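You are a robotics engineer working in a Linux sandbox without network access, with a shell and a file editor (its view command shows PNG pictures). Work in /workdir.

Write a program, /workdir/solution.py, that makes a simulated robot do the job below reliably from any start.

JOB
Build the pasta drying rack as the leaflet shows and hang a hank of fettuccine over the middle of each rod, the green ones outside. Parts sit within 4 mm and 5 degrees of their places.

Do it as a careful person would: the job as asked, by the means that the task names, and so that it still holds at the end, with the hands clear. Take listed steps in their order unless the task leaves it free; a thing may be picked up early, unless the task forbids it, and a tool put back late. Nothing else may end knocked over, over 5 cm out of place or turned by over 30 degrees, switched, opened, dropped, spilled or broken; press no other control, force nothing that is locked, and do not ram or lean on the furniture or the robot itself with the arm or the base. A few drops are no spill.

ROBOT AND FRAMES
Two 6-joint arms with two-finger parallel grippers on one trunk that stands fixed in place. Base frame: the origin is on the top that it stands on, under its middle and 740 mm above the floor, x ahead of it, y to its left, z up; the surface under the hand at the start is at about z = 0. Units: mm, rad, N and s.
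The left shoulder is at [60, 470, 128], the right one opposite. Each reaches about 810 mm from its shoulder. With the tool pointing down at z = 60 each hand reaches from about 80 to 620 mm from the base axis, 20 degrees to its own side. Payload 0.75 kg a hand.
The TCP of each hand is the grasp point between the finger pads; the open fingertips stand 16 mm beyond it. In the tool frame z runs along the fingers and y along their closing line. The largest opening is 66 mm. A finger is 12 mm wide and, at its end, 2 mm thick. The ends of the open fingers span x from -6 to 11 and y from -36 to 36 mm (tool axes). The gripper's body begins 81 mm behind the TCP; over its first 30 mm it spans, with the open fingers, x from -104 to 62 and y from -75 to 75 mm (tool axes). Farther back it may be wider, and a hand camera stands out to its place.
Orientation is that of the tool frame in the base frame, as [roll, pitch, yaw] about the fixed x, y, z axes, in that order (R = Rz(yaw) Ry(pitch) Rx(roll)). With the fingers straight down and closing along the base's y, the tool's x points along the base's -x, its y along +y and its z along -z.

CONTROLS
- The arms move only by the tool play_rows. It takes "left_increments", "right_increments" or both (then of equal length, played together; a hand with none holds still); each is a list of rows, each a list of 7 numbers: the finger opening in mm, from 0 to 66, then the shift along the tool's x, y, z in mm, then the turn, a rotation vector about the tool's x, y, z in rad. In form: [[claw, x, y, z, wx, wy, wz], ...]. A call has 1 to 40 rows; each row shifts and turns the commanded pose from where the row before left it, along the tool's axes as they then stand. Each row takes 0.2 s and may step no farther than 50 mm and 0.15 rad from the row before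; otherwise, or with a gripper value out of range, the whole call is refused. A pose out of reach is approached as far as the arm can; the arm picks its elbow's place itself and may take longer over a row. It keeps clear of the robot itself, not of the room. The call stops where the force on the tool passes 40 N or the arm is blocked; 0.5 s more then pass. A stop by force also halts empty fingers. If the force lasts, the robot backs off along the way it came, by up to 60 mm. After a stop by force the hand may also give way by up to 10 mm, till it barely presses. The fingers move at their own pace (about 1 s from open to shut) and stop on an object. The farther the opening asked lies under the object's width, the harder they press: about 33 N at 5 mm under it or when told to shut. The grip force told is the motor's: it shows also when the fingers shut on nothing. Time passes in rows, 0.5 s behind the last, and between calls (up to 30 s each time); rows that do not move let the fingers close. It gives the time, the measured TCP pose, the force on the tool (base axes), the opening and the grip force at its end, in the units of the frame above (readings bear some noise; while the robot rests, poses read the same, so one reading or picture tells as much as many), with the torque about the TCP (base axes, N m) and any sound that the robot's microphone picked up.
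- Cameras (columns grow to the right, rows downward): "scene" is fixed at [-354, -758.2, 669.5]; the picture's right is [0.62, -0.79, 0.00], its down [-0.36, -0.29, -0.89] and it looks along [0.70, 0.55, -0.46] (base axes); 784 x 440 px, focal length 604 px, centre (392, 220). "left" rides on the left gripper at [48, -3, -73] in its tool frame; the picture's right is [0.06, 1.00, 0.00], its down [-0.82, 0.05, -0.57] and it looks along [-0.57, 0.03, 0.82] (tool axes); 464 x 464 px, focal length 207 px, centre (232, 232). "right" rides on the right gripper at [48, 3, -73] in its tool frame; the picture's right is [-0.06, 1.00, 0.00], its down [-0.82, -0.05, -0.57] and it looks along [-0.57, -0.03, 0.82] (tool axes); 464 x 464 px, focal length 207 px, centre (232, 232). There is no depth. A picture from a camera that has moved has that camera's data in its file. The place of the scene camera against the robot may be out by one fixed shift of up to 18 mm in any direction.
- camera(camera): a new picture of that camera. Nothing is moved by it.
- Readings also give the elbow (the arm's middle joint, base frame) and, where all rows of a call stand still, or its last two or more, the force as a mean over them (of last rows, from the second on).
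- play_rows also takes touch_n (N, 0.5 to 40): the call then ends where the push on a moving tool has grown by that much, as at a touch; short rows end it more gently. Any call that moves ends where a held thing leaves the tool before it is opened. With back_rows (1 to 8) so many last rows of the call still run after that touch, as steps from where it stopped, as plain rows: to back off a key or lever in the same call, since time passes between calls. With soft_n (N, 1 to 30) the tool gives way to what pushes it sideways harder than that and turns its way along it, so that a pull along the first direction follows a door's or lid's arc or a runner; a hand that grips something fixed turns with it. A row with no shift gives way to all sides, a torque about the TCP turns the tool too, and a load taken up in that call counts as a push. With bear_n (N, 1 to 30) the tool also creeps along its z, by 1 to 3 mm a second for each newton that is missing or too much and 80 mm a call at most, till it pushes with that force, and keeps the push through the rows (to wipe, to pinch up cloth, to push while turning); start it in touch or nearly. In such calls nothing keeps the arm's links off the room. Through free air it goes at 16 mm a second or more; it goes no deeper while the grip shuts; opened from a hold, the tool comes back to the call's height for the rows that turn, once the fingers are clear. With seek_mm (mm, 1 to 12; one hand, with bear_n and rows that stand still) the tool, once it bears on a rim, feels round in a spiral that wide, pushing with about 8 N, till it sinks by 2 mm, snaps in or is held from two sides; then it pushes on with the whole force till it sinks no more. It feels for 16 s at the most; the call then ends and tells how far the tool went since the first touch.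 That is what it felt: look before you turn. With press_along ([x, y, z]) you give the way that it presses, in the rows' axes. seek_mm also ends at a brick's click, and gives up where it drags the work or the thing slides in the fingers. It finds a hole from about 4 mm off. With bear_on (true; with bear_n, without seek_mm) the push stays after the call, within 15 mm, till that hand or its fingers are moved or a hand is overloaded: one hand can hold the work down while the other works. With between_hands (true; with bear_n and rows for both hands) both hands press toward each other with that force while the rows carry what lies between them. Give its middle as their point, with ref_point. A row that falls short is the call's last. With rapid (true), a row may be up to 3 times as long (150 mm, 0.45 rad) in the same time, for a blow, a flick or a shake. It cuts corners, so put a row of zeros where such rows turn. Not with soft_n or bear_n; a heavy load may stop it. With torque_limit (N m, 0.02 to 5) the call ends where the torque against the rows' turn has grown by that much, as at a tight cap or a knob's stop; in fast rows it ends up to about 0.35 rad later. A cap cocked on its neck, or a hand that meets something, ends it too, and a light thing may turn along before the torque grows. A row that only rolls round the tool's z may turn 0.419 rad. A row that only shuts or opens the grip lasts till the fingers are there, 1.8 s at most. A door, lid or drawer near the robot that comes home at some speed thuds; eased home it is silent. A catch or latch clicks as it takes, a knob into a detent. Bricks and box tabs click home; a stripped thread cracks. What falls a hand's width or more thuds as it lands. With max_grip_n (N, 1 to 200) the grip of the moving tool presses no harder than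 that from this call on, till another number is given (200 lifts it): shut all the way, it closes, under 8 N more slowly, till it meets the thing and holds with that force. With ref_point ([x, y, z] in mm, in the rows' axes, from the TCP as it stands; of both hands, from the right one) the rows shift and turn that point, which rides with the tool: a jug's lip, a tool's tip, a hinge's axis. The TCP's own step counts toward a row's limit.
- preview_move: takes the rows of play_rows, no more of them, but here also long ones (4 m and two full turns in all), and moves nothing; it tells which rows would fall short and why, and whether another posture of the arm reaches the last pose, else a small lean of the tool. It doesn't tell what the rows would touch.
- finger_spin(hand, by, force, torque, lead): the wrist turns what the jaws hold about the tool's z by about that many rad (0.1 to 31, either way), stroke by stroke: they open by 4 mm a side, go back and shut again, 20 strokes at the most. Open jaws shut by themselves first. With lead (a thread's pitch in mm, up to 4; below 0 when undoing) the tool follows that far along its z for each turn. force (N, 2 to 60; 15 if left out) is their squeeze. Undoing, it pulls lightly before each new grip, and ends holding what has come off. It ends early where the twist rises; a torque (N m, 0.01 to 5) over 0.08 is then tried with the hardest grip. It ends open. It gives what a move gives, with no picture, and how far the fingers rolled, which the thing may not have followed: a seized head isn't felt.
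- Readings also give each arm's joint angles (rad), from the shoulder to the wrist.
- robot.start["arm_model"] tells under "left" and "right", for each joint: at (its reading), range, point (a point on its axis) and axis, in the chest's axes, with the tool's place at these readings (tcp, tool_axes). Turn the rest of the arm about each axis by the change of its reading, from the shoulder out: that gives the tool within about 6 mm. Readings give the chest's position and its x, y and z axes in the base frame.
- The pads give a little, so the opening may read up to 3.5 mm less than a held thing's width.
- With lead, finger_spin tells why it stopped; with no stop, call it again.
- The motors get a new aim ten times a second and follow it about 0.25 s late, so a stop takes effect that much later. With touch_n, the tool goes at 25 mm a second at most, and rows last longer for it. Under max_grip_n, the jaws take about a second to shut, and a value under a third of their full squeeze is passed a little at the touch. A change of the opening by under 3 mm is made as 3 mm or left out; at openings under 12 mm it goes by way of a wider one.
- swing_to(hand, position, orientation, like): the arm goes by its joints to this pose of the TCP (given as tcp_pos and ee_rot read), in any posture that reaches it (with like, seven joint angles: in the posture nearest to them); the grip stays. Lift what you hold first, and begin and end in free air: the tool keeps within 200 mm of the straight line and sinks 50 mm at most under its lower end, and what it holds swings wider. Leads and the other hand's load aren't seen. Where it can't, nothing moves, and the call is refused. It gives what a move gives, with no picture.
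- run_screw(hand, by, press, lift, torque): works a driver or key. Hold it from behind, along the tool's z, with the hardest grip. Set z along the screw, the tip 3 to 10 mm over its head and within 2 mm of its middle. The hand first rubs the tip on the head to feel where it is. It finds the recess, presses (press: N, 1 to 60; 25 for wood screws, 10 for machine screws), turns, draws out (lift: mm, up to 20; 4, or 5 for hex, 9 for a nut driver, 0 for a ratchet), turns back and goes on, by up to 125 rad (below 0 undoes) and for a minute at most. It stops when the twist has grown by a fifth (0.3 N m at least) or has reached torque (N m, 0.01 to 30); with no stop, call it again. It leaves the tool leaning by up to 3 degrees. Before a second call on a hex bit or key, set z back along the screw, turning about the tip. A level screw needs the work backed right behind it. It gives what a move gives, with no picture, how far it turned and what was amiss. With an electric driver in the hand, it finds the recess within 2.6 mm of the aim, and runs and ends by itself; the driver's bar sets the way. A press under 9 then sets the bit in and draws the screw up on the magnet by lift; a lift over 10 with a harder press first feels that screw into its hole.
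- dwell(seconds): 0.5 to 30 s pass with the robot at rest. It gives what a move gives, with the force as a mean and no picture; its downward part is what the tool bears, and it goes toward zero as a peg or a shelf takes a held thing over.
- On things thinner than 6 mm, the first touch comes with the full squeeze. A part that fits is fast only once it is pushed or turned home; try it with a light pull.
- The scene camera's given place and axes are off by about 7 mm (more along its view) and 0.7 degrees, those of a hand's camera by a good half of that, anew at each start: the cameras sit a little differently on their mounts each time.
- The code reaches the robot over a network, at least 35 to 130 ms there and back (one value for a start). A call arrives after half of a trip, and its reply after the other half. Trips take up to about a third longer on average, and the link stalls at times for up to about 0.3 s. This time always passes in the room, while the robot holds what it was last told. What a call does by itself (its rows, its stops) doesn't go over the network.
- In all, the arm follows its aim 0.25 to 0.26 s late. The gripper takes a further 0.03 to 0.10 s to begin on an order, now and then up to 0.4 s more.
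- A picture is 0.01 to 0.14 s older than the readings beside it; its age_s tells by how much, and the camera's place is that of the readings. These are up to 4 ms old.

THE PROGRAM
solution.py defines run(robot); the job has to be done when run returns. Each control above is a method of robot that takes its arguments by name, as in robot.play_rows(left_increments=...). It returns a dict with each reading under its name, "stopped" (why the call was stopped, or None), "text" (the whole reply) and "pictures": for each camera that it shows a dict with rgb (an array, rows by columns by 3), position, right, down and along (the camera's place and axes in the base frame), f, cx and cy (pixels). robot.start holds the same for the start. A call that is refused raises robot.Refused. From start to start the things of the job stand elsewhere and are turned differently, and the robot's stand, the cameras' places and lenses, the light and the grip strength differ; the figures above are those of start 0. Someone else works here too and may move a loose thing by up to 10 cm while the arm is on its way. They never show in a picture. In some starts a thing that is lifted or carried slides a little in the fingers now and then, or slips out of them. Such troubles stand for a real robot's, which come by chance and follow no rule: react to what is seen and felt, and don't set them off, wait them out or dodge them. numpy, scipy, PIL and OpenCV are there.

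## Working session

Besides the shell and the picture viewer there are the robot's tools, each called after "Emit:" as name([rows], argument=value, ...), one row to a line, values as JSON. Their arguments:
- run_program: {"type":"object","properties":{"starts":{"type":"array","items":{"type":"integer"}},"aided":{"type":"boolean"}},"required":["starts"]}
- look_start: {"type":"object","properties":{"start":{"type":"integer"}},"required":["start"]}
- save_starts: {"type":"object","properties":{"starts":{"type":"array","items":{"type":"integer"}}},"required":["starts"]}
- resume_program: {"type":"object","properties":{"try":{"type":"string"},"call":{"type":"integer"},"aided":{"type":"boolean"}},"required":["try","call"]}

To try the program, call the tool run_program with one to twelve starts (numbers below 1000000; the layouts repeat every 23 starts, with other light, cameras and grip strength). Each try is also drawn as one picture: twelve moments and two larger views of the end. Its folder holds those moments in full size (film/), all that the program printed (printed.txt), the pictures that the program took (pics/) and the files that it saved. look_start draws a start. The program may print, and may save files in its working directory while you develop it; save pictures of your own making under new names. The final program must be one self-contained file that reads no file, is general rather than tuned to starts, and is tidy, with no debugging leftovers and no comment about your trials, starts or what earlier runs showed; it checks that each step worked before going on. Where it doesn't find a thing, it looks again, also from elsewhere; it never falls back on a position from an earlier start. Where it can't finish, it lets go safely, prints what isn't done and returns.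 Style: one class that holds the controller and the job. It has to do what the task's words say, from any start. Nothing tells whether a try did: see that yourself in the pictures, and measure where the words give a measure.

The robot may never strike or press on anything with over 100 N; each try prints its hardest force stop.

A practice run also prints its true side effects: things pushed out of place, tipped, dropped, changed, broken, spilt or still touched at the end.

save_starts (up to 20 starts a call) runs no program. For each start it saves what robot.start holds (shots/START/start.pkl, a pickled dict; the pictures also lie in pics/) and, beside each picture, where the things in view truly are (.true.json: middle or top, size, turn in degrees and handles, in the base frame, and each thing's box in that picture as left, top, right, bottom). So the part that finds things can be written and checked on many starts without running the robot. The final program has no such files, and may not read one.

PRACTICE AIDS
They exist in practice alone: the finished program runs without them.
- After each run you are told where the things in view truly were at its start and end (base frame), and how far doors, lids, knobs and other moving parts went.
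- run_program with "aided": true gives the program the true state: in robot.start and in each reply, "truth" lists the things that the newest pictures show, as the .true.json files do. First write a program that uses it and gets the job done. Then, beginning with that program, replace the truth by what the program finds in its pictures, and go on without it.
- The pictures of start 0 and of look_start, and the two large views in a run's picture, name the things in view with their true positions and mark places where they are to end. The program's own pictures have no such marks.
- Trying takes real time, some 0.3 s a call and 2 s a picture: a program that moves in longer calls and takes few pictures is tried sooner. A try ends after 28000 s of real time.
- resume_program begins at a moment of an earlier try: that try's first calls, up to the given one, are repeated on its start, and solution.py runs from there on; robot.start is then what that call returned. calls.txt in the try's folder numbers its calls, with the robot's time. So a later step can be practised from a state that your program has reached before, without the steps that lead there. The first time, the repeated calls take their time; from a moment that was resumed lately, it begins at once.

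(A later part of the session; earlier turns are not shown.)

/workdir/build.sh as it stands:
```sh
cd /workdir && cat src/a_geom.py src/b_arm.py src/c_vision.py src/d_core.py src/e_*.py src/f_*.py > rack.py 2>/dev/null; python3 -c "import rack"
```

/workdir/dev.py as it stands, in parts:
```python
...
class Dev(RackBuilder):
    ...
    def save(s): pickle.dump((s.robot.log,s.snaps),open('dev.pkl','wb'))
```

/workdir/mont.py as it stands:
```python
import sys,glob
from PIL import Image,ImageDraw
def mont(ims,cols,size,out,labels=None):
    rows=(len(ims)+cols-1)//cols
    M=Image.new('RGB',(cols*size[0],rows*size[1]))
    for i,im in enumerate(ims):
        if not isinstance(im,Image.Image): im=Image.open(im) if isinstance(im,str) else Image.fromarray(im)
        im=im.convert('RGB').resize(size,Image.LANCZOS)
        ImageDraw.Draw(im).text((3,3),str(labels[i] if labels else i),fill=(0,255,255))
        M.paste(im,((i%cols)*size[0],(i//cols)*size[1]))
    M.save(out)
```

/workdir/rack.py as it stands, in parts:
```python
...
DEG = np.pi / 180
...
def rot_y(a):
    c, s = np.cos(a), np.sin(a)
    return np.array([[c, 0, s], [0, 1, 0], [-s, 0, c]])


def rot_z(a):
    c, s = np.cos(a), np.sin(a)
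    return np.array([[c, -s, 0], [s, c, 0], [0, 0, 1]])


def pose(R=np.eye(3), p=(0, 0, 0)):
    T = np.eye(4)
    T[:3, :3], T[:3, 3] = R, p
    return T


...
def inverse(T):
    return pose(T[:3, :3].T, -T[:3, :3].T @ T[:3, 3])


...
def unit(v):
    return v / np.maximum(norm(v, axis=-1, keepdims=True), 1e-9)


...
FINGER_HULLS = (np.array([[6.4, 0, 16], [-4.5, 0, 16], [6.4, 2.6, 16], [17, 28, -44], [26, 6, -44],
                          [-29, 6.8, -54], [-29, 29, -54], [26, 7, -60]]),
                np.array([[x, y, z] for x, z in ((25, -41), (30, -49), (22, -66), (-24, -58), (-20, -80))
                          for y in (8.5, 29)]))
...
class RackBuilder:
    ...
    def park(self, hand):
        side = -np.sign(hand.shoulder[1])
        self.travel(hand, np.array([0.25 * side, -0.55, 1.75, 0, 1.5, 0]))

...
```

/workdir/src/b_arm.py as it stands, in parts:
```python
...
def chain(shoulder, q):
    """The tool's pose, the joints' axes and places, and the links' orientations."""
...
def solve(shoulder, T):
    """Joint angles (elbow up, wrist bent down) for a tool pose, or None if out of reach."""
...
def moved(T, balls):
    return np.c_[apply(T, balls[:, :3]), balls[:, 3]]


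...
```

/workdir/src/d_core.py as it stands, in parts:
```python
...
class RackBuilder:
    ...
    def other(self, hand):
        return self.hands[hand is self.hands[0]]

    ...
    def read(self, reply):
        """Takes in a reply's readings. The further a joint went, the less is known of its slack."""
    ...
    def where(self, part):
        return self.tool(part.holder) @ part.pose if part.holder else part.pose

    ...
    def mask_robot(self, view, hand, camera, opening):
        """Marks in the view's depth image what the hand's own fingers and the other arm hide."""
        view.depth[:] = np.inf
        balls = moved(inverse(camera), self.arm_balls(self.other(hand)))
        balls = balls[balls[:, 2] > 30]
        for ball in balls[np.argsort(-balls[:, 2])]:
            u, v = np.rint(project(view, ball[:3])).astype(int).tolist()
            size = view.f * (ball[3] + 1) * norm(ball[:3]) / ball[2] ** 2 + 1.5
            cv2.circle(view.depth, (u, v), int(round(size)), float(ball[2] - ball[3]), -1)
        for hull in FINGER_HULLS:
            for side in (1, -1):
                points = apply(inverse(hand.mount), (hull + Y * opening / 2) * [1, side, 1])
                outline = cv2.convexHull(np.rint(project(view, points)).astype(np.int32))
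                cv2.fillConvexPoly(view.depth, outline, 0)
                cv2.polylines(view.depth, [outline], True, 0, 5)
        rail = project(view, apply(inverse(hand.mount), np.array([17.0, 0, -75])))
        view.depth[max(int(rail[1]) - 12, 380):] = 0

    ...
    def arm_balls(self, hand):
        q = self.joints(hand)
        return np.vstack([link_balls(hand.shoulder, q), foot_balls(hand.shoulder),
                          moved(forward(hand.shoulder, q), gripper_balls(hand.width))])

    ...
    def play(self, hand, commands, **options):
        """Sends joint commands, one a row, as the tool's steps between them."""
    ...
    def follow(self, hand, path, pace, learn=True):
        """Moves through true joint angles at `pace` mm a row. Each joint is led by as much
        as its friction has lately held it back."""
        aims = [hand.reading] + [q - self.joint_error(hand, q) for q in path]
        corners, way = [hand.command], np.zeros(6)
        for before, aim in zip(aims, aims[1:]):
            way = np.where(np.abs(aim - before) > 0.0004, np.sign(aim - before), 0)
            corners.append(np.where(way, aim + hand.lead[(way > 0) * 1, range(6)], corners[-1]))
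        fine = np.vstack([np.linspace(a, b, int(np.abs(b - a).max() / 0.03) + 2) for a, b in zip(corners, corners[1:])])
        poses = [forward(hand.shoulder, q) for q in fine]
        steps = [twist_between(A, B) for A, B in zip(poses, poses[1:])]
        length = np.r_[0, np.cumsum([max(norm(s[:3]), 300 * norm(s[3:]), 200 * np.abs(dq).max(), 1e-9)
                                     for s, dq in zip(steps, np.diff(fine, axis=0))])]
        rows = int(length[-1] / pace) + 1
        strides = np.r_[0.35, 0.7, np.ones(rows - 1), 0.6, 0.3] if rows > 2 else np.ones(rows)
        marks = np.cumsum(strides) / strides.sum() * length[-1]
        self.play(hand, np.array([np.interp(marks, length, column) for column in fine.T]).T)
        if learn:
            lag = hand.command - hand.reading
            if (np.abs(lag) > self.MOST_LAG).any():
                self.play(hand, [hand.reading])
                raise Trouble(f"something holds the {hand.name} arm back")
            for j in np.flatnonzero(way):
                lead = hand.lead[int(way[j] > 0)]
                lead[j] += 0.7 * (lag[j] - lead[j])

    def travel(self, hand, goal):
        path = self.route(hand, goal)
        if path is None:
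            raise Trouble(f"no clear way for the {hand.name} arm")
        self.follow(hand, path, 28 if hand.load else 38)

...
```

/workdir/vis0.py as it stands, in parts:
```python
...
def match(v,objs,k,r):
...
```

View /workdir/v/m.png

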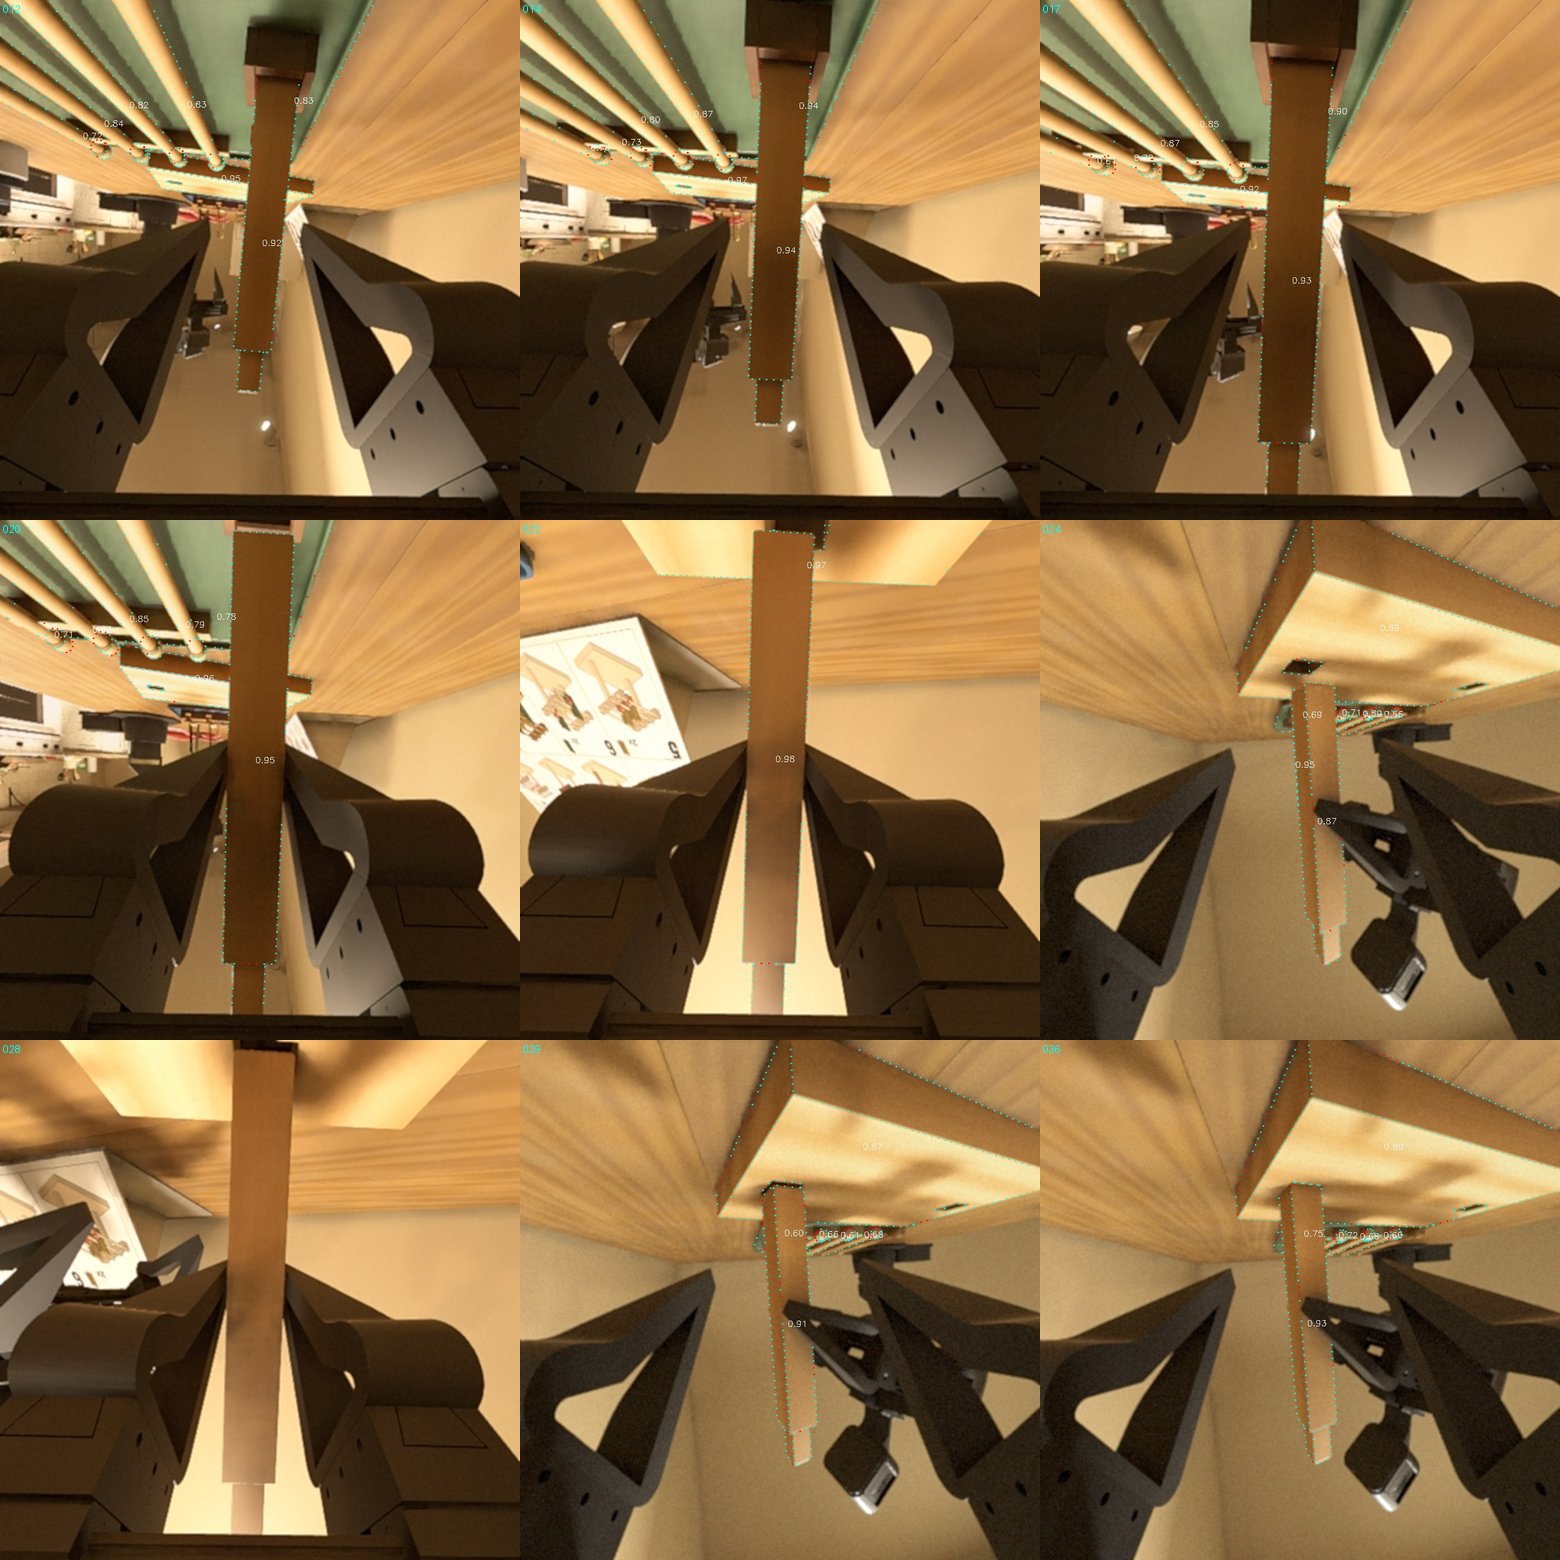

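```bash
cd /workdir; python3 - <<'E'
s=open('src/d_core.py').read()
old=s[s.index("        view.depth[:] = np.inf\n"):s.index("        for hull in FINGER_HULLS:")]
new='''        balls = moved(inverse(camera), self.arm_balls(self.other(hand)))
        cells = np.stack(np.meshgrid(*[np.arange(1.5, n, 4) for n in view.size]), -1)
        rays = unit(np.dstack([(cells - view.centre) / view.f, np.ones(cells.shape[:2])])).astype(np.float32)
        along = rays @ balls[:, :3].T.astype(np.float32)
        inside = np.square(balls[:, 3] + 1) + np.square(along) - np.square(balls[:, :3]).sum(1)
        reach = np.where((inside > 0) & (along > 0), along - np.sqrt(np.abs(inside)), np.inf).min(-1)
        depth = cv2.erode((reach * rays[..., 2]).astype(np.float32), np.ones((2, 2)))
        view.depth = cv2.resize(depth, tuple(view.size.tolist()), interpolation=cv2.INTER_NEAREST)
'''
s=s.replace(old,new)
s=s.replace("                self.play(hand, [hand.reading])\n","                self.play(hand, np.linspace(hand.command, hand.reading, 4)[1:])\n")
open('src/d_core.py','w').write(s)
E
sh build.sh; cp solution.py exp_post.py
cat > solution.py <<'E'
import sys;sys.path.insert(0,'/workdir')
from dev import *
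import traceback
def down(az,lean,p): return pose(rot_z(az*DEG)@rot_y((180-lean)*DEG),p)
def run(robot):
    b=Dev(robot)
    try: job(b)
    except Exception: traceback.print_exc(file=sys.stdout)
    b.save()
def job(b):
    np.set_printoptions(precision=1)
    L,R=b.hands;b.MOST_LAG=np.ones(6)
    b.park(R)
    q=solve(L.shoulder,down(-75,45,[400,-50,250]));b.travel(L,q);q=L.command.copy();print(q)
    def lag(t): print('%-14s'%t,'%.1f'%b.robot.t,(L.command-L.reading)*1000,(L.reading-q)*1000)
    for s in (1,-1):
        b.play(L,np.linspace(L.command,q-s*.05,4)[1:]);b.play(L,np.linspace(L.command,q,6)[1:]);lag('arrive %d'%s)
        for d in (.5,1,2,4,8):
            b.read(b.robot.dwell(seconds=d));lag('dwell %g'%d)
    A=np.array([3,15,11,9,8,8])/1000
    for hold,n in ((1,16),(2,10)):
      for s in (1,-1):
        b.play(L,np.linspace(L.command,q-s*.05,4)[1:]);b.play(L,np.linspace(L.command,q,6)[1:]);lag('arrive %d'%s)
        b.play(L,[q+A*(-1)**i*a for i,a in enumerate(np.linspace(1.6,.4,n)) for _ in range(hold)]+[q]);lag('dither %d'%hold)
        b.read(b.robot.dwell(seconds=4));lag('dwell')
    for i in range(14):
        b.play(L,[L.command+.002]);lag('step+')
    for i in range(14):
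        b.play(L,[L.command-.003]);lag('step-')
E
```

```text
(no output)
```

Emit:
run_program(starts=[0], aided=true)

```text
start 0: the program ran to its end; ended at 119 s after 60 calls; force stops 0; side effects: none; picture: runs/010_start0/film.png
truly, at the start (base frame, mm): drying rack base middle [363.0, -72.0, 12.0], turned 164.0 degrees; rack post middle [425.0, 217.0, 101.0], turned -91.0 degrees; notched arm middle [333.0, -289.0, 17.0], turned -95.0 degrees; rack post middle [424.0, 122.0, 101.0], turned -91.0 degrees; notched arm middle [327.0, -349.0, 17.0], turned -95.0 degrees; drying rod middle [238.0, 199.0, 22.0], turned -91.0 degrees; spinach fettuccine hank middle [229.0, -428.0, 59.0], turned -95.0 degrees; drying rod middle [281.0, 198.0, 22.0], turned -91.0 degrees; egg fettuccine hank middle [289.0, -434.0, 59.0], turned -95.0 degrees; drying rod middle [324.0, 198.0, 22.0], turned -91.0 degrees; egg fettuccine hank middle [408.0, -445.0, 59.0], turned -95.0 degrees; drying rod middle [367.0, 197.0, 22.0], turned -91.0 degrees; spinach fettuccine hank middle [349.0, -439.0, 59.0], turned -95.0 degrees; pasta tray middle [324.0, -377.0, 12.0], turned -95.0 degrees; rod tray middle [333.0, 198.0, 11.0], turned -91.0 degrees; leaflet middle [616.0, -462.0, 133.0], turned -89.0 degrees
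truly, at the end (base frame, mm): drying rack base middle [363.0, -72.0, 12.0], turned 164.0 degrees; rack post middle [425.0, 217.0, 101.0], turned -91.0 degrees; notched arm middle [333.0, -289.0, 17.0], turned -95.0 degrees; rack post middle [424.0, 122.0, 101.0], turned -91.0 degrees; notched arm middle [327.0, -349.0, 17.0], turned -95.0 degrees; drying rod middle [238.0, 199.0, 22.0], turned -91.0 degrees; spinach fettuccine hank middle [229.0, -428.0, 59.0], turned -95.0 degrees; drying rod middle [281.0, 198.0, 22.0], turned -91.0 degrees; egg fettuccine hank middle [289.0, -434.0, 59.0], turned -95.0 degrees; drying rod middle [324.0, 198.0, 22.0], turned -91.0 degrees; egg fettuccine hank middle [408.0, -445.0, 59.0], turned -95.0 degrees; drying rod middle [367.0, 197.0, 22.0], turned -91.0 degrees; spinach fettuccine hank middle [349.0, -439.0, 59.0], turned -95.0 degrees; pasta tray middle [324.0, -377.0, 12.0], turned -95.0 degrees; rod tray middle [333.0, 198.0, 11.0], turned -91.0 degrees; leaflet middle [616.0, -462.0, 133.0], turned -89.0 degrees
0.3]
step+          96.6 [ 2.   0.1  2.1  3.4 -3.   0.5] [ 0.   1.9 -0.1 -1.4  5.   1.5]
step+          97.4 [-0.4  1.8  3.6  7.  -1.  -4.2] [ 4.4  2.2  0.4 -3.   5.   8.2]
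step+          98.2 [ 0.1  3.7 -2.6 10.   0.9 -5.3] [ 5.9  2.3  8.6 -4.   5.1 11.3]
step+          99.1 [ 0.3  5.3 -5.7 -3.2  0.7  3.8] [ 7.7  2.7 13.7 11.2  7.3  4.2]
step+          99.9 [ 2.   8.  -7.1  2.4  2.9 -1.6] [ 8.   2.  17.1  7.6  7.1 11.6]
step+          100.7 [ 2.1  8.4 -7.6  5.4 -0.1 -4.7] [ 9.9  3.6 19.6  6.6 12.1 16.7]
step+          101.5 [-0.5 10.1 -9.6  9.7  3.2 -8.4] [14.5  3.9 23.6  4.3 10.8 22.4]
step+          102.3 [  0.7  10.3 -10.3  11.8   2.1  -7.2] [15.3  5.7 26.3  4.2 13.9 23.2]
step+          103.1 [ 1.5 12.1 -8.9 -0.1  3.4  1.2] [16.5  5.9 26.9 18.1 14.6 16.8]
step+          103.9 [ 2.  13.1 -7.4  2.2  3.6  1. ] [18.   6.9 27.4 17.8 16.4 19. ]
step+          104.7 [ 0.  14.5 -7.6  4.2  5.7 -3.6] [22.   7.5 29.6 17.8 16.3 25.6]
step+          105.5 [ 0.8 13.7 -5.7  6.3  0.5 -3.3] [23.2 10.3 29.7 17.7 23.5 27.3]
step+          106.4 [ -0.9  15.4 -10.4   8.2   4.5  -6.2] [26.9 10.6 36.4 17.8 21.5 32.2]
step+          107.3 [ -0.8  17.  -14.   10.    6.4  -8.4] [28.8 11.  42.  18.  21.6 36.4]
step-          108.1 [ -0.5  12.9 -16.6  -3.8   3.3   2.5] [25.5 12.1 41.6 28.8 21.7 22.5]
step-          108.9 [ -2.8   9.5 -14.8  -4.8  -1.8   3.4] [24.8 12.5 36.8 26.8 23.8 18.6]
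step-          109.7 [ -3.9   6.9 -14.6   1.2  -4.4  -4.3] [22.9 12.1 33.6 17.8 23.4 23.3]
step-          110.5 [ -3.8   3.8 -12.1  -1.1  -5.8  -2.9] [19.8 12.2 28.1 17.1 21.8 18.9]
step-          111.3 [ -1.6   0.5 -13.6  -1.8   0.9  -1.8] [14.6 12.5 26.6 14.8 12.1 14.8]
step-          112.1 [ -1.5  -2.7 -12.1  -4.1  -3.7   0.9] [11.5 12.7 22.1 14.1 13.7  9.1]
step-          112.9 [ -1.5  -6.2 -13.6  -4.2  -2.1   0.3] [ 8.5 13.2 20.6 11.2  9.1  6.7]
step-          113.7 [ -1.5  -8.5 -14.1  -6.9   0.1   2.7] [ 5.5 12.5 18.1 10.9  3.9  1.3]
step-          114.5 [ -2.9 -11.4 -16.5  -1.6  -2.3  -5.4] [ 3.9 12.4 17.5  2.6  3.3  6.4]
step-          115.3 [ -4.8 -13.9 -11.4  -2.8  -5.7  -4.5] [ 2.8 11.9  9.4  0.8  3.7  2.5]
step-          116.1 [ -2.5 -16.1  -6.9  -3.9  -7.5   0.6] [-2.5 11.1  1.9 -1.1  2.5 -5.6]
step-          116.9 [ -3.2 -19.1  -6.2  -5.2  -9.8   4.2] [ -4.8  11.1  -1.8  -2.8   1.8 -12.2]
step-          117.8 [  0.6 -17.3  -8.3  -6.8  -2.6   5.7] [-11.6   6.3  -2.7  -4.2  -8.4 -16.7]
step-          118.6 [ -1.5 -20.2  -9.1  -8.1  -5.3   6. ] [-12.5   6.2  -4.9  -5.9  -8.7 -20. ]
```

```bash
cd /workdir; cat runs/010_start0/printed.txt
```

```text
[-0.9  0.5  1.  -0.4  0.9  0.5]
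arrive 1       8.9 [ 1.7 15.1 -6.2  3.3  6.5  2.8] [ -1.7 -15.1   6.2  -3.3  -6.5  -2.8]
dwell 0.5      10.0 [ 1.7 14.3 -9.3  3.   7.   2.9] [ -1.7 -14.3   9.3  -3.   -7.   -2.9]
dwell 1        11.6 [  1.9  14.7 -11.    3.3   6.7   2.8] [ -1.9 -14.7  11.   -3.3  -6.7  -2.8]
dwell 2        14.2 [  1.7  13.8 -11.9   3.1   7.    2.6] [ -1.7 -13.8  11.9  -3.1  -7.   -2.6]
dwell 4        18.7 [  1.5  12.8 -13.2   3.1   6.5   2.8] [ -1.5 -12.8  13.2  -3.1  -6.5  -2.8]
dwell 8        27.3 [  1.1  10.8 -14.3   3.1   6.3   2.6] [ -1.1 -10.8  14.3  -3.1  -6.3  -2.6]
arrive -1      30.1 [ -2.3 -20.1 -12.5  -3.1  -3.2  -6.7] [ 2.3 20.1 12.5  3.1  3.2  6.7]
dwell 0.5      31.2 [ -2.6 -19.5  -9.6  -2.8  -4.1  -6.1] [ 2.6 19.5  9.6  2.8  4.1  6.1]
dwell 1        32.8 [ -2.6 -18.3  -8.9  -2.7  -3.5  -6.5] [ 2.6 18.3  8.9  2.7  3.5  6.5]
dwell 2        35.4 [ -2.7 -17.6  -6.9  -3.   -3.3  -6.2] [ 2.7 17.6  6.9  3.   3.3  6.2]
dwell 4        40.0 [ -2.4 -14.8  -6.   -2.6  -3.3  -6.3] [ 2.4 14.8  6.   2.6  3.3  6.3]
dwell 8        48.6 [ -2.2 -11.7  -3.6   1.2  -3.7  -6. ] [ 2.2 11.7  3.6 -1.2  3.7  6. ]
arrive 1       51.4 [ -1.3  15.9 -10.1   5.9   7.    0.4] [  1.3 -15.9  10.1  -5.9  -7.   -0.4]
dither 1       55.4 [ 2.   0.9  0.8  6.  -3.2 -1. ] [-2.  -0.9 -0.8 -6.   3.2  1. ]
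dwell          60.0 [ 1.7  0.1  1.5  6.  -3.6 -1.1] [-1.7 -0.1 -1.5 -6.   3.6  1.1]
arrive -1      62.8 [ -2.3 -24.6  -6.   -2.9  -7.5  -0.6] [ 2.3 24.6  6.   2.9  7.5  0.6]
dither 1       66.8 [-2.3 -2.9 -6.7  3.3 -0.5 -1.5] [ 2.3  2.9  6.7 -3.3  0.5  1.5]
dwell          71.4 [-2.2 -2.6 -5.6  3.2 -0.5 -1.2] [ 2.2  2.6  5.6 -3.2  0.5  1.2]
arrive 1       74.2 [-0.7 12.3 -4.8 11.5  3.1 -6.5] [  0.7 -12.3   4.8 -11.5  -3.1   6.5]
dither 2       79.0 [-1.  -7.6  1.1  5.8 -5.4 -1.4] [ 1.   7.6 -1.1 -5.8  5.4  1.4]
dwell          83.6 [-1.  -5.9 -2.1  5.8 -3.6 -1.5] [ 1.   5.9  2.1 -5.8  3.6  1.5]
arrive -1      86.4 [ -4.  -16.9 -17.9  -0.9  -1.8  -2.3] [ 4.  16.9 17.9  0.9  1.8  2.3]
dither 2       91.2 [-0.1 -1.1 -3.9  2.9 -3.3 -1.6] [ 0.1  1.1  3.9 -2.9  3.3  1.6]
dwell          95.8 [ 0.1 -1.8 -0.3  1.3 -5.5  0.3] [-0.1  1.8  0.3 -1.3  5.5 -0.3]
step+          96.6 [ 2.   0.1  2.1  3.4 -3.   0.5] [ 0.   1.9 -0.1 -1.4  5.   1.5]
step+          97.4 [-0.4  1.8  3.6  7.  -1.  -4.2] [ 4.4  2.2  0.4 -3.   5.   8.2]
step+          98.2 [ 0.1  3.7 -2.6 10.   0.9 -5.3] [ 5.9  2.3  8.6 -4.   5.1 11.3]
step+          99.1 [ 0.3  5.3 -5.7 -3.2  0.7  3.8] [ 7.7  2.7 13.7 11.2  7.3  4.2]
step+          99.9 [ 2.   8.  -7.1  2.4  2.9 -1.6] [ 8.   2.  17.1  7.6  7.1 11.6]
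step+          100.7 [ 2.1  8.4 -7.6  5.4 -0.1 -4.7] [ 9.9  3.6 19.6  6.6 12.1 16.7]
step+          101.5 [-0.5 10.1 -9.6  9.7  3.2 -8.4] [14.5  3.9 23.6  4.3 10.8 22.4]
step+          102.3 [  0.7  10.3 -10.3  11.8   2.1  -7.2] [15.3  5.7 26.3  4.2 13.9 23.2]
step+          103.1 [ 1.5 12.1 -8.9 -0.1  3.4  1.2] [16.5  5.9 26.9 18.1 14.6 16.8]
step+          103.9 [ 2.  13.1 -7.4  2.2  3.6  1. ] [18.   6.9 27.4 17.8 16.4 19. ]
step+          104.7 [ 0.  14.5 -7.6  4.2  5.7 -3.6] [22.   7.5 29.6 17.8 16.3 25.6]
step+          105.5 [ 0.8 13.7 -5.7  6.3  0.5 -3.3] [23.2 10.3 29.7 17.7 23.5 27.3]
step+          106.4 [ -0.9  15.4 -10.4   8.2   4.5  -6.2] [26.9 10.6 36.4 17.8 21.5 32.2]
step+          107.3 [ -0.8  17.  -14.   10.    6.4  -8.4] [28.8 11.  42.  18.  21.6 36.4]
step-          108.1 [ -0.5  12.9 -16.6  -3.8   3.3   2.5] [25.5 12.1 41.6 28.8 21.7 22.5]
step-          108.9 [ -2.8   9.5 -14.8  -4.8  -1.8   3.4] [24.8 12.5 36.8 26.8 23.8 18.6]
step-          109.7 [ -3.9   6.9 -14.6   1.2  -4.4  -4.3] [22.9 12.1 33.6 17.8 23.4 23.3]
step-          110.5 [ -3.8   3.8 -12.1  -1.1  -5.8  -2.9] [19.8 12.2 28.1 17.1 21.8 18.9]
step-          111.3 [ -1.6   0.5 -13.6  -1.8   0.9  -1.8] [14.6 12.5 26.6 14.8 12.1 14.8]
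step-          112.1 [ -1.5  -2.7 -12.1  -4.1  -3.7   0.9] [11.5 12.7 22.1 14.1 13.7  9.1]
step-          112.9 [ -1.5  -6.2 -13.6  -4.2  -2.1   0.3] [ 8.5 13.2 20.6 11.2  9.1  6.7]
step-          113.7 [ -1.5  -8.5 -14.1  -6.9   0.1   2.7] [ 5.5 12.5 18.1 10.9  3.9  1.3]
step-          114.5 [ -2.9 -11.4 -16.5  -1.6  -2.3  -5.4] [ 3.9 12.4 17.5  2.6  3.3  6.4]
step-          115.3 [ -4.8 -13.9 -11.4  -2.8  -5.7  -4.5] [ 2.8 11.9  9.4  0.8  3.7  2.5]
step-          116.1 [ -2.5 -16.1  -6.9  -3.9  -7.5   0.6] [-2.5 11.1  1.9 -1.1  2.5 -5.6]
step-          116.9 [ -3.2 -19.1  -6.2  -5.2  -9.8   4.2] [ -4.8  11.1  -1.8  -2.8   1.8 -12.2]
step-          117.8 [  0.6 -17.3  -8.3  -6.8  -2.6   5.7] [-11.6   6.3  -2.7  -4.2  -8.4 -16.7]
step-          118.6 [ -1.5 -20.2  -9.1  -8.1  -5.3   6. ] [-12.5   6.2  -4.9  -5.9  -8.7 -20. ]
```

```bash
cd /workdir; cat > fr.py <<'E'
from dev import *
import re
np.set_printoptions(precision=1)
log,_=pickle.load(open('runs/010_start0/dev.pkl','rb'))
def down(az,lean,p): return pose(rot_z(az*DEG)@rot_y((180-lean)*DEG),p)
sh=np.array([60,470,128.]);q=solve(sh,down(-75,45,[400,-50,250]));T,ax,pl,_=chain(sh,q)
Rz=rot_z(q[0])
J=np.vstack([Rz.T@np.cross(ax,T[:3,3]-pl).T,Rz.T@ax.T*1000]);print(J)
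F=iter([l for l in log if l[1] in('play_rows','dwell')][2:])
for l in open('runs/010_start0/printed.txt').read().split('\n')[1:]:
    m=re.match(r'(.{14}) (\S+) \[(.*?)\] \[(.*?)\]',l)
    if not m: continue
    lag=np.array(m[3].split(),float)/1000
    r=min(log,key=lambda e:abs(e[3].get('time',0)-float(m[2])))[3]
    print(m[1][:9],'err',J@lag,'F',Rz.T@r['left_ft_force'],'tau',J.T@np.r_[Rz.T@r['left_ft_force'],Rz.T@r['left_torque']]/1000)
E
python3 fr.py | cut -c1-150
```

```text
[[  56.   122.  -117.7    4.4 -151.8   -0. ]
 [ 618.8    0.     0.   151.   -41.1    0. ]
 [   0.  -618.8 -428.7  -55.8 -123.1   -0. ]
 [   0.    -0.    -0.   996.9   27.3  649.2]
 [   0.  1000.  1000.     0.   937.6 -280.2]
 [1000.     0.     0.    78.6 -346.5 -707.1]]
arrive 1  err [ 1.7  1.3 -7.7  5.3 14.2 -2.3] F [0.2 0.1 3.2] tau [ 0.1 -2.1 -1.5 -0.2 -0.6 -0. ]
dwell 0.5 err [ 1.9  1.2 -5.9  5.1 10.8 -2.5] F [1.2 0.3 3.3] tau [ 0.3 -1.9 -1.6 -0.2 -0.6 -0.1]
dwell 1   err [ 2.2  1.4 -5.4  5.3  9.2 -2.1] F [-0.8  0.3  1.8] tau [ 0.1 -1.2 -0.7 -0.1 -0.1 -0. ]
dwell 2   err [ 2.1  1.2 -4.5  5.   7.7 -2.3] F [-0.1 -0.2  2.2] tau [-0.1 -1.4 -1.  -0.2 -0.3 -0. ]
dwell 4   err [ 2.2  1.1 -3.2  5.1  4.9 -2.5] F [-0.9  0.3  0.7] tau [ 0.2 -0.6 -0.2 -0.   0.  -0. ]
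dwell 8   err [ 2.1  0.9 -1.5  5.   1.7 -2.7] F [-1.3  0.3  0.7] tau [ 0.1 -0.6 -0.1 -0.   0.1 -0.1]
arrive -1 err [ -0.6  -1.8  18.4  -7.5 -33.7   3.3] F [ 2.8 -0.3 -3.2] tau [-0.   2.5  1.2  0.2  0.1  0. ]
dwell 0.5 err [ -0.8  -1.9  16.8  -6.9 -31.2   2.9] F [ 2.2  0.2 -4. ] tau [0.2 2.8 1.5 0.3 0.3 0.1]
dwell 1   err [ -0.8  -1.9  15.7  -7.  -28.7   3. ] F [ 3.   0.3 -2.9] tau [0.3 2.3 1.  0.3 0.  0. ]
dwell 2   err [ -1.   -2.   14.4  -7.1 -25.9   2.6] F [ 4.  -0.1 -2.1] tau [ 0.1  1.8  0.5  0.2 -0.3  0. ]
dwell 4   err [ -0.7  -1.7  12.3  -6.8 -22.1   3. ] F [ 3.5  0.1 -1.8] tau [ 0.2  1.6  0.4  0.2 -0.2  0. ]
dwell 8   err [ -0.6  -1.    9.2  -2.8 -17.1   3.4] F [ 3.4 -0.  -0.9] tau [ 0.2  0.9 -0.1  0.1 -0.5  0. ]
arrive 1  err [ 2.  -0.2 -6.7  6.3 12.3 -3.5] F [0.2 0.4 2.5] tau [ 0.3 -1.6 -1.1 -0.2 -0.4 -0.1]
dither 1  err [ 0.6  2.3 -0.8  5.2 -1.   4.3] F [-4.2  1.  -0.1] tau [ 0.4 -0.6  0.4  0.   0.5 -0. ]
dwell     err [ 0.5  2.1 -0.6  5.2 -1.5  4.2] F [-3.2 -0.9 -1.1] tau [-0.7  0.2  0.7 -0.2  0.5 -0.1]
arrive -1 err [ -1.3  -1.6  18.9  -3.5 -37.5   0.5] F [ 3.4 -0.7 -4. ] tau [-0.3  3.   1.4  0.2  0.1  0. ]
dither 1  err [ 0.4 -0.9  4.5  2.3 -9.6 -0.8] F [-1.3 -0.  -1.9] tau [-0.1  0.9  0.8  0.1  0.3 -0. ]
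dwell     err [ 0.3 -0.9  3.9  2.4 -8.3 -0.9] F [ 0.2  0.4 -0.7] tau [ 0.3  0.4  0.3  0.   0.  -0. ]
arrive 1  err [ 1.6  1.2 -6.6  7.3 12.2  3.7] F [ 1.4 -0.6  3.9] tau [-0.3 -2.2 -1.8 -0.3 -0.6  0. ]
dither 2  err [ -0.3   0.5   4.6   4.7 -11.2   2.3] F [11.   0.6  3.2] tau [ 0.9 -0.4 -2.5 -0.  -1.9  0. ]
dwell     err [  0.    0.4   4.7   4.7 -11.    1.8] F [9.  0.5 2.7] tau [ 0.8 -0.4 -2.  -0.  -1.5  0. ]
arrive -1 err [  0.1  -2.5  18.4  -2.4 -35.8  -1.8] F [ 2.7  0.7 -3.5] tau [ 0.6  2.5  1.2  0.4 -0.   0.1]
dither 2  err [ 0.8  0.5  2.6  1.8 -7.6  2.4] F [-8.7 -0.3 -4.1] tau [-0.6  1.3  2.6  0.1  1.6 -0. ]
dwell     err [ 0.7  0.5  1.8  1.3 -7.3  1.9] F [-7.   0.4 -3.4] tau [-0.1  1.1  2.1  0.2  1.3 -0. ]
step+     err [ 0.3  1.9 -0.8  3.6 -0.8  3. ] F [2.9 0.5 2.7] tau [ 0.4 -1.1 -1.3  0.  -0.6  0.1]
step+     err [-0.   0.9 -2.9  4.2  5.6  3.5] F [ 4.4 -0.2  2.9] tau [ 0.2 -1.3 -1.8 -0.1 -1.1  0. ]
step+     err [ 0.7  1.5 -1.8  6.6  3.4  4.3] F [ 2.7 -0.8  2.5] tau [-0.3 -1.4 -1.6 -0.3 -0.9  0. ]
step+     err [ 1.2 -0.3 -0.7 -0.7 -0.8 -2.9] F [-5.5  0.5 -0.5] tau [ 0.1 -0.6  0.6  0.   0.7 -0. ]
step+     err [ 1.5  1.5 -2.4  1.4  4.1  2.3] F [ 3.3 -0.3  3. ] tau [-0.1 -1.3 -1.5 -0.1 -0.7  0. ]
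step+     err [ 2.1  2.1 -2.2  2.3  2.   5.9] F [-10.2  -0.6  -2.8] tau [-0.9  0.3  2.2 -0.   1.7 -0. ]
step+     err [ 1.9  1.  -3.1  4.3  5.9  5.1] F [ 4.  -0.5  3.6] tau [-0.2 -1.5 -1.8 -0.2 -0.8  0. ]
step+     err [ 2.2  2.1 -2.9  7.1  4.   6. ] F [-6.7 -0.1 -2. ] tau [-0.4  0.3  1.5  0.   1.1 -0. ]
step+     err [ 2.1  0.8 -4.1  0.8  6.1 -0.5] F [-0.8  0.3  0.8] tau [ 0.2 -0.6 -0.3 -0.  -0.  -0. ]
step+     err [ 2.   1.4 -5.5  2.9  8.8  0.2] F [-3.7 -0.   0.7] tau [-0.2 -1.1 -0.1 -0.1  0.3  0. ]
step+     err [ 1.8  0.4 -6.6  2.  13.3  0.9] F [-1.1 -0.8  1.2] tau [-0.5 -1.  -0.5 -0.1 -0.1  0.1]
step+     err [ 2.3  1.4 -6.4  4.2  9.4  3.5] F [-2.3  1.1  1.4] tau [ 0.6 -1.4 -0.5  0.  -0.1 -0. ]
step+     err [ 2.4  0.5 -6.1  4.3 11.   2.6] F [-1.6  0.   1.9] tau [-0.1 -1.4 -0.6 -0.1  0.  -0. ]
step+     err [ 2.7  0.8 -5.9  4.7 11.4  3.7] F [1.5 0.8 3.5] tau [ 0.6 -1.8 -1.5 -0.1 -0.5 -0.1]
step-     err [ 3.  -1.  -1.1 -2.1 -1.3 -3.7] F [-10.5   0.3  -2.8] tau [-0.4  0.3  2.2  0.1  1.7 -0. ]
step-     err [ 3.  -2.4  1.  -2.6 -7.9 -5. ] F [-11.9   0.1  -4.1] tau [-0.6  1.   3.1  0.3  2.2  0.1]
step-     err [  3.   -2.1   2.5  -1.7 -10.6   0.8] F [-8.2 -0.5 -2.3] tau [-0.9  0.6  2.1  0.1  1.7  0. ]
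step-     err [  2.6  -2.3   3.6  -3.1 -12.9   0.2] F [-9.2 -0.1 -4.1] tau [-0.6  1.4  2.8  0.2  1.9  0. ]
step-     err [  1.4  -1.3   5.5  -2.9 -11.8  -0.8] F [ 4.9 -0.1  0.7] tau [ 0.1  0.3 -0.7  0.  -0.6  0.1]
step-     err [  1.6  -1.4   7.5  -3.6 -18.5  -1.2] F [-6.6  0.  -5.5] tau [-0.3  2.4  2.9  0.3  1.5  0. ]
step-     err [  1.1  -1.5  10.2  -4.  -21.9  -1.3] F [-3.7  0.9 -4.5] tau [0.4 2.1 2.2 0.4 0.9 0. ]
step-     err [  0.5  -2.   11.7  -5.1 -23.3  -4. ] F [ 6.2  0.4 -0.2] tau [ 0.5  1.1 -0.4  0.2 -0.7  0. ]
step-     err [  0.7  -1.9  14.5  -5.2 -28.5   1.6] F [ 2.3  0.1 -1.4] tau [0.1 1.4 0.5 0.2 0.  0. ]
step-     err [  0.2  -3.2  14.3  -5.9 -29.4   0.1] F [ 0.6  0.7 -4.3] tau [0.5 2.6 1.6 0.4 0.3 0.1]
step-     err [ -0.2  -1.8  14.1  -3.7 -30.2  -0.6] F [-0.   0.4 -4.9] tau [ 0.3  2.9  2.   0.3  0.5 -0. ]
step-     err [ -0.3  -2.4  16.   -2.7 -35.7  -3.2] F [ 1.  -0.2 -4. ] tau [0.  2.5 1.5 0.3 0.2 0. ]
step-     err [ -0.7  -0.5  15.   -3.1 -29.6  -3.1] F [ 7.  -0.5 -2.4] tau [ 0.1  2.3  0.2  0.1 -0.8 -0. ]
step-     err [ -0.7  -1.9  17.5  -4.3 -36.   -4.5] F [ 1.7  0.3 -4.9] tau [0.3 3.1 1.7 0.4 0.1 0. ]
```

```bash
cd /workdir; cat > fr2.py <<'E'
from dev import *
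import re
np.set_printoptions(precision=2)
log,_=pickle.load(open('runs/010_start0/dev.pkl','rb'))
def down(az,lean,p): return pose(rot_z(az*DEG)@rot_y((180-lean)*DEG),p)
sh=np.array([60,470,128.]);q=solve(sh,down(-75,45,[400,-50,250]));T,ax,pl,_=chain(sh,q)
J=np.vstack([np.cross(ax,T[:3,3]-pl).T,ax.T*1000])
A=[];B=[]
for l in open('runs/010_start0/printed.txt').read().split('\n')[1:]:
    m=re.match(r'(.{14}) (\S+) \[(.*?)\] \[(.*?)\]',l)
    if not m: continue
    lag=np.array(m[3].split(),float)/1000
    r=min(log,key=lambda e:abs(e[3].get('time',0)-float(m[2])))[3]
    A.append(np.r_[lag,1]);B.append(-J.T@np.r_[r['left_ft_force'],r['left_torque']]/1000)
A=np.array(A);B=np.array(B);K=np.linalg.lstsq(A,B,rcond=None)[0];print(K.T);print((A@K-B).std(0),B.std(0))
print(np.sqrt(np.diag(np.linalg.inv(A.T@A))))
r=log[5][3];print({k:v for k,v in r.items() if k not in('truth','text')});print(r['text'])
E
python3 fr2.py | cut -c1-1500
```

```text
[[  74.24   30.99  -21.36  -25.99  -77.68  -38.23   -0.21]
 [ -98.69   58.09  123.88   49.21  181.43    7.4     0.61]
 [-227.39  -72.44  169.59  107.57  394.74   48.69    1.  ]
 [   0.99    0.39   13.07   13.66   24.8     3.55    0.05]
 [-160.17  -83.24   99.93   71.94  265.05   46.12    0.67]
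 [   4.05   -0.99   -1.01    6.02    0.93    5.8    -0.01]]
[0.33 0.45 0.85 0.08 0.54 0.03] [0.4  1.58 1.48 0.19 0.87 0.04]
[135.88  24.22  48.52  64.7   69.38  58.14   0.43]
{'stopped': None, 'time': 11.6, 'left_tcp_pos': [397.5, -47.2, 262.2], 'left_ee_rot': [3.136, 0.81, 1.833], 'left_ft_force': [-0.2, 0.8, 1.8], 'left_mean force': [0.09, -0.24, 2.91], 'left_torque': [-0.02, 0.03, -0.02], 'left_gripper_width': 65.9, 'left_gripper_force': 0.0, 'left_joint angles': [0.901, 0.445, 0.0, 1.035, 0.36, 0.925, -0.513], 'left_elbow': [174.1, 326.1, 373.1], 'right_tcp_pos': [308.4, -406.8, 345.8], 'right_ee_rot': [3.135, 0.456, -2.894], 'right_ft_force': [2.2, 0.3, 3.7], 'right_mean force': [2.83, 0.73, 3.48], 'right_torque': [0.0, 0.17, 0.03], 'right_gripper_width': 65.9, 'right_gripper_force': 0.1, 'right_joint angles': [0.243, -0.564, 0.0, 1.754, 0.009, 1.497, -0.007], 'right_elbow': [-47.1, -496.1, 412.8], 'chest position': [0.0, -0.1, 128.0], 'chest axes': [[1.0, 0.0, 0.0], [0.0, 1.0, 0.0], [0.0, 0.0, 1.0]]}
time: 11.6
left_tcp_pos: [397.5, -47.2, 262.2]
left_ee_rot: [3.136, 0.81, 1.833]
left_ft_force: [-0.2, 0.8, 1.8]
left_mean force: [0.09, -0.24, 2.91]
left_torque: [-0.02, 0.03, -0.02]
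left_gripper_width: 65.9
left_gripper_force: 0.0
left_joint angles: [0.901, 0.445, 0.0, 1.035, 0.36, 0.925, -0.513]
left_elbow: [174.1, 326.1, 373.1]
right_tcp_pos: [308.4, -406.8, 345.8]
right_ee_rot: [3.135, 0.456, -2.894]
right_ft_force: [2.2, 0.3, 3.7]
right_mean force: [2.83, 0.73, 3.48]
right_torque: [0.0, 0.17, 0.03]
right_gripper_width: 65.9
right_gripper_force: 0.1
right_joint angles: [0.243, -0.564, 0.0, 1.754, 0.009, 1.497, -0.007]
right_elbow: [-47.1, -496.1, 412.8]
chest position: [0.0, -0.1, 128.0]
chest axes: [[1.0, 0.0, 0.0], [0.0, 1.0, 0.0], [0.0, 0.0, 1.0]]
```

```bash
cd /workdir; ls runs/009_start0/pics | head -50 | tr '\n' ' '; python3 -c "
from mont import *
from PIL import Image
import glob
f=sorted(glob.glob('runs/009_start0/pics/*.png'))
print(f)
" | cut -c1-100
```

```text
000_left.json 000_left.png 000_right.json 000_right.png 000_scene.json 000_scene.png 001_right.json 001_right.png 002_left.json 002_left.png 004_left.json 004_left.png 006_right.json 006_right.png 009_right.json 009_right.png 011_left.json 011_left.png 014_left.json 014_left.png 016_left.json 016_left.png 019_left.json 019_left.png 023_left.json 023_left.png 026_left.json 026_left.png 028_right.json 028_right.png 033_left.json 033_left.png 034_right.json 034_right.png 039_left.json 039_left.png 040_right.json 040_right.png 042_right.json 042_right.png 044_right.json 044_right.png 047_right.json 047_right.png 049_right.json 049_right.png 053_left.json 053_left.png 054_right.json 054_right.png ['runs/009_start0/pics/000_left.png', 'runs/009_start0/pics/000_right.png', 'runs/009_start0/pics/00
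```

```bash
cd /workdir; python3 -c "
from mont import *
from PIL import Image
P='runs/009_start0/pics/'
c=lambda n,b:Image.open(P+n+'.png').crop(b)
ims=[c('026_left',(190,0,290,100)),c('028_right',(185,105,255,175)),c('034_right',(195,95,265,165)),c('042_right',(195,95,265,165)),c('049_right',(195,95,265,165)),c('054_right',(195,95,265,165))]
mont(ims,3,(420,420),'v/m.png')"
```

```text
(no output)
```

View /workdir/v/m.png

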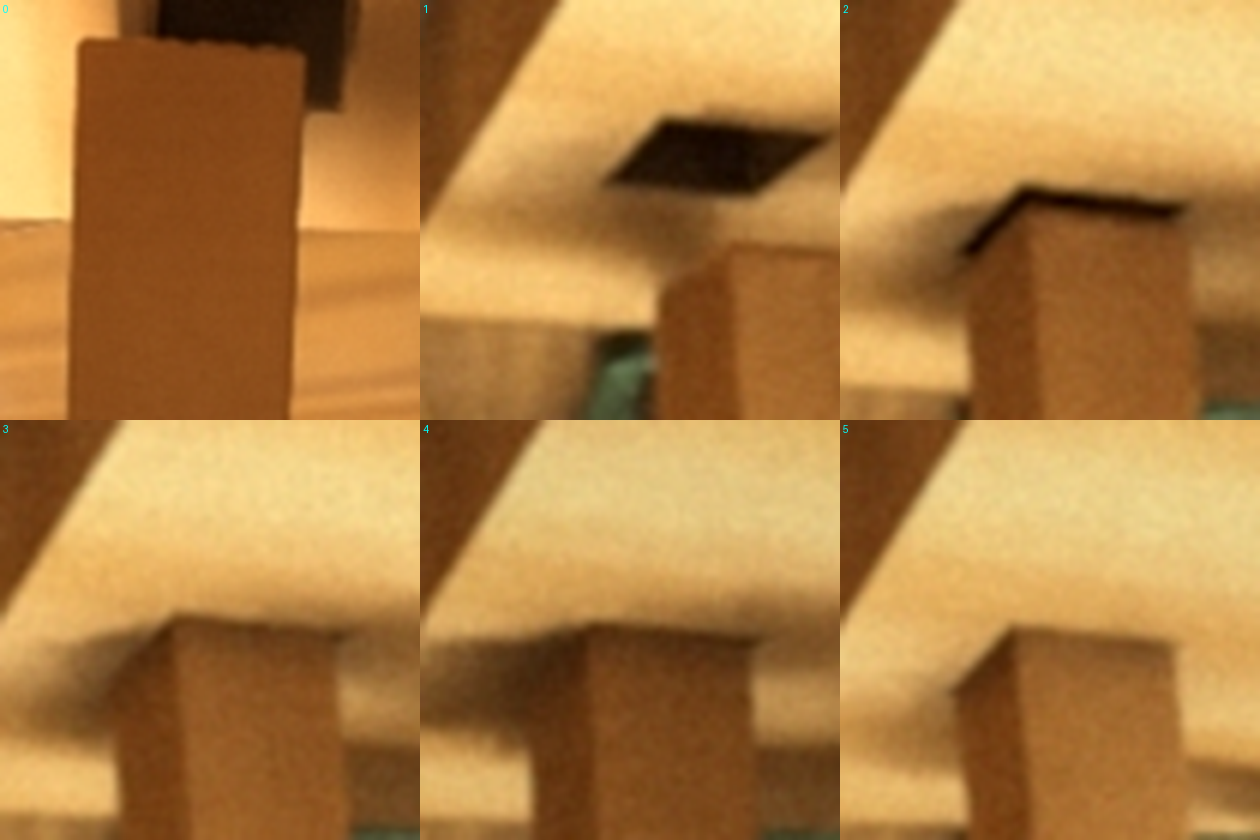

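```bash
cd /workdir; sed -n 5,36p runs/009_start0/calls.txt | tr '\n' ';'; python3 - <<'E'
import pickle
log,snaps=pickle.load(open('runs/009_start0/dev.pkl','rb'))
print([(n,name[:4],r.get('time'),len(list(k.values())[0])) for n,name,k,r in log[4:30]])
print(log[21][3].keys(), log[21][3]['text'], log[21][3]['taken'] if 'taken' in log[21][3] else '')
print(log[17][3]['text'][:400])
E
cat runs/009_start0/pics/026_left.json
```

```text
5 4.6 s play_rows;6 4.7 s camera;7 7.7 s play_rows;8 7.8 s camera;9 10.8 s play_rows;10 10.9 s camera;11 15.2 s play_rows;12 15.2 s camera;13 16.4 s play_rows;14 16.5 s camera;15 17.7 s play_rows;16 18.5 s play_rows;17 18.6 s camera;18 19.9 s play_rows;19 22.1 s play_rows;20 22.2 s camera;21 31.4 s play_rows;22 31.5 s camera;23 36.3 s play_rows;24 36.4 s camera;25 37.6 s play_rows;26 38.4 s play_rows;27 39.2 s play_rows;28 39.3 s camera;29 39.5 s camera;30 40.6 s play_rows;31 41.4 s play_rows;32 42.2 s play_rows;33 42.3 s camera;34 42.5 s camera;35 44.9 s play_rows;36 45.0 s camera;[(5, 'play', 4.6, 6), (6, 'came', None, 5), (7, 'play', 7.7, 11), (8, 'came', None, 5), (9, 'play', 10.8, 11), (10, 'came', None, 4), (11, 'play', 15.2, 16), (12, 'came', None, 4), (13, 'play', 16.4, 2), (14, 'came', None, 4), (15, 'play', 17.7, 2), (16, 'play', 18.5, 1), (17, 'came', None, 4), (18, 'play', 19.9, 1), (19, 'play', 22.1, 8), (20, 'came', None, 4), (21, 'play', 31.4, 40), (22, 'came', None, 4), (23, 'play', 36.3, 19), (24, 'came', None, 5), (25, 'play', 37.6, 2), (26, 'play', 38.4, 1), (27, 'play', 39.2, 1), (28, 'came', None, 4), (29, 'came', None, 5), (30, 'play', 40.6, 1)]
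dict_keys(['stopped', 'text', 'taken', 'truth']) taken 
time: 19.9
left_tcp_pos: [421.8, 221.2, 84.4]
left_ee_rot: [-3.101, 0.986, 1.647]
left_ft_force: [-5.0, 1.3, 2.0]
left_mean force: [-6.02, 2.06, 1.61]
left_torque: [0.0, 0.07, 0.0]
left_gripper_width: 21.0
left_gripper_force: 32.6
left_joint angles: [0.227, 0.298, 0.0, 2.014, 1.253, 1.014, -2.119]
left_elbow: [202.1, 437.1, 397.2]
right_tcp_pos: [291.0, -179.2, 196.5]
right_ee_rot: [-3.126, 0.173,
{"position": [347.8, -90.0, 123.4], "right": [0.3092, 0.9447, -0.1091], "down": [-0.068, 0.1364, 0.9883], "along": [0.9486, -0.2981, 0.1064], "f": 207.2, "cx": 232.0, "cy": 232.0, "age_s": 0.05}
```

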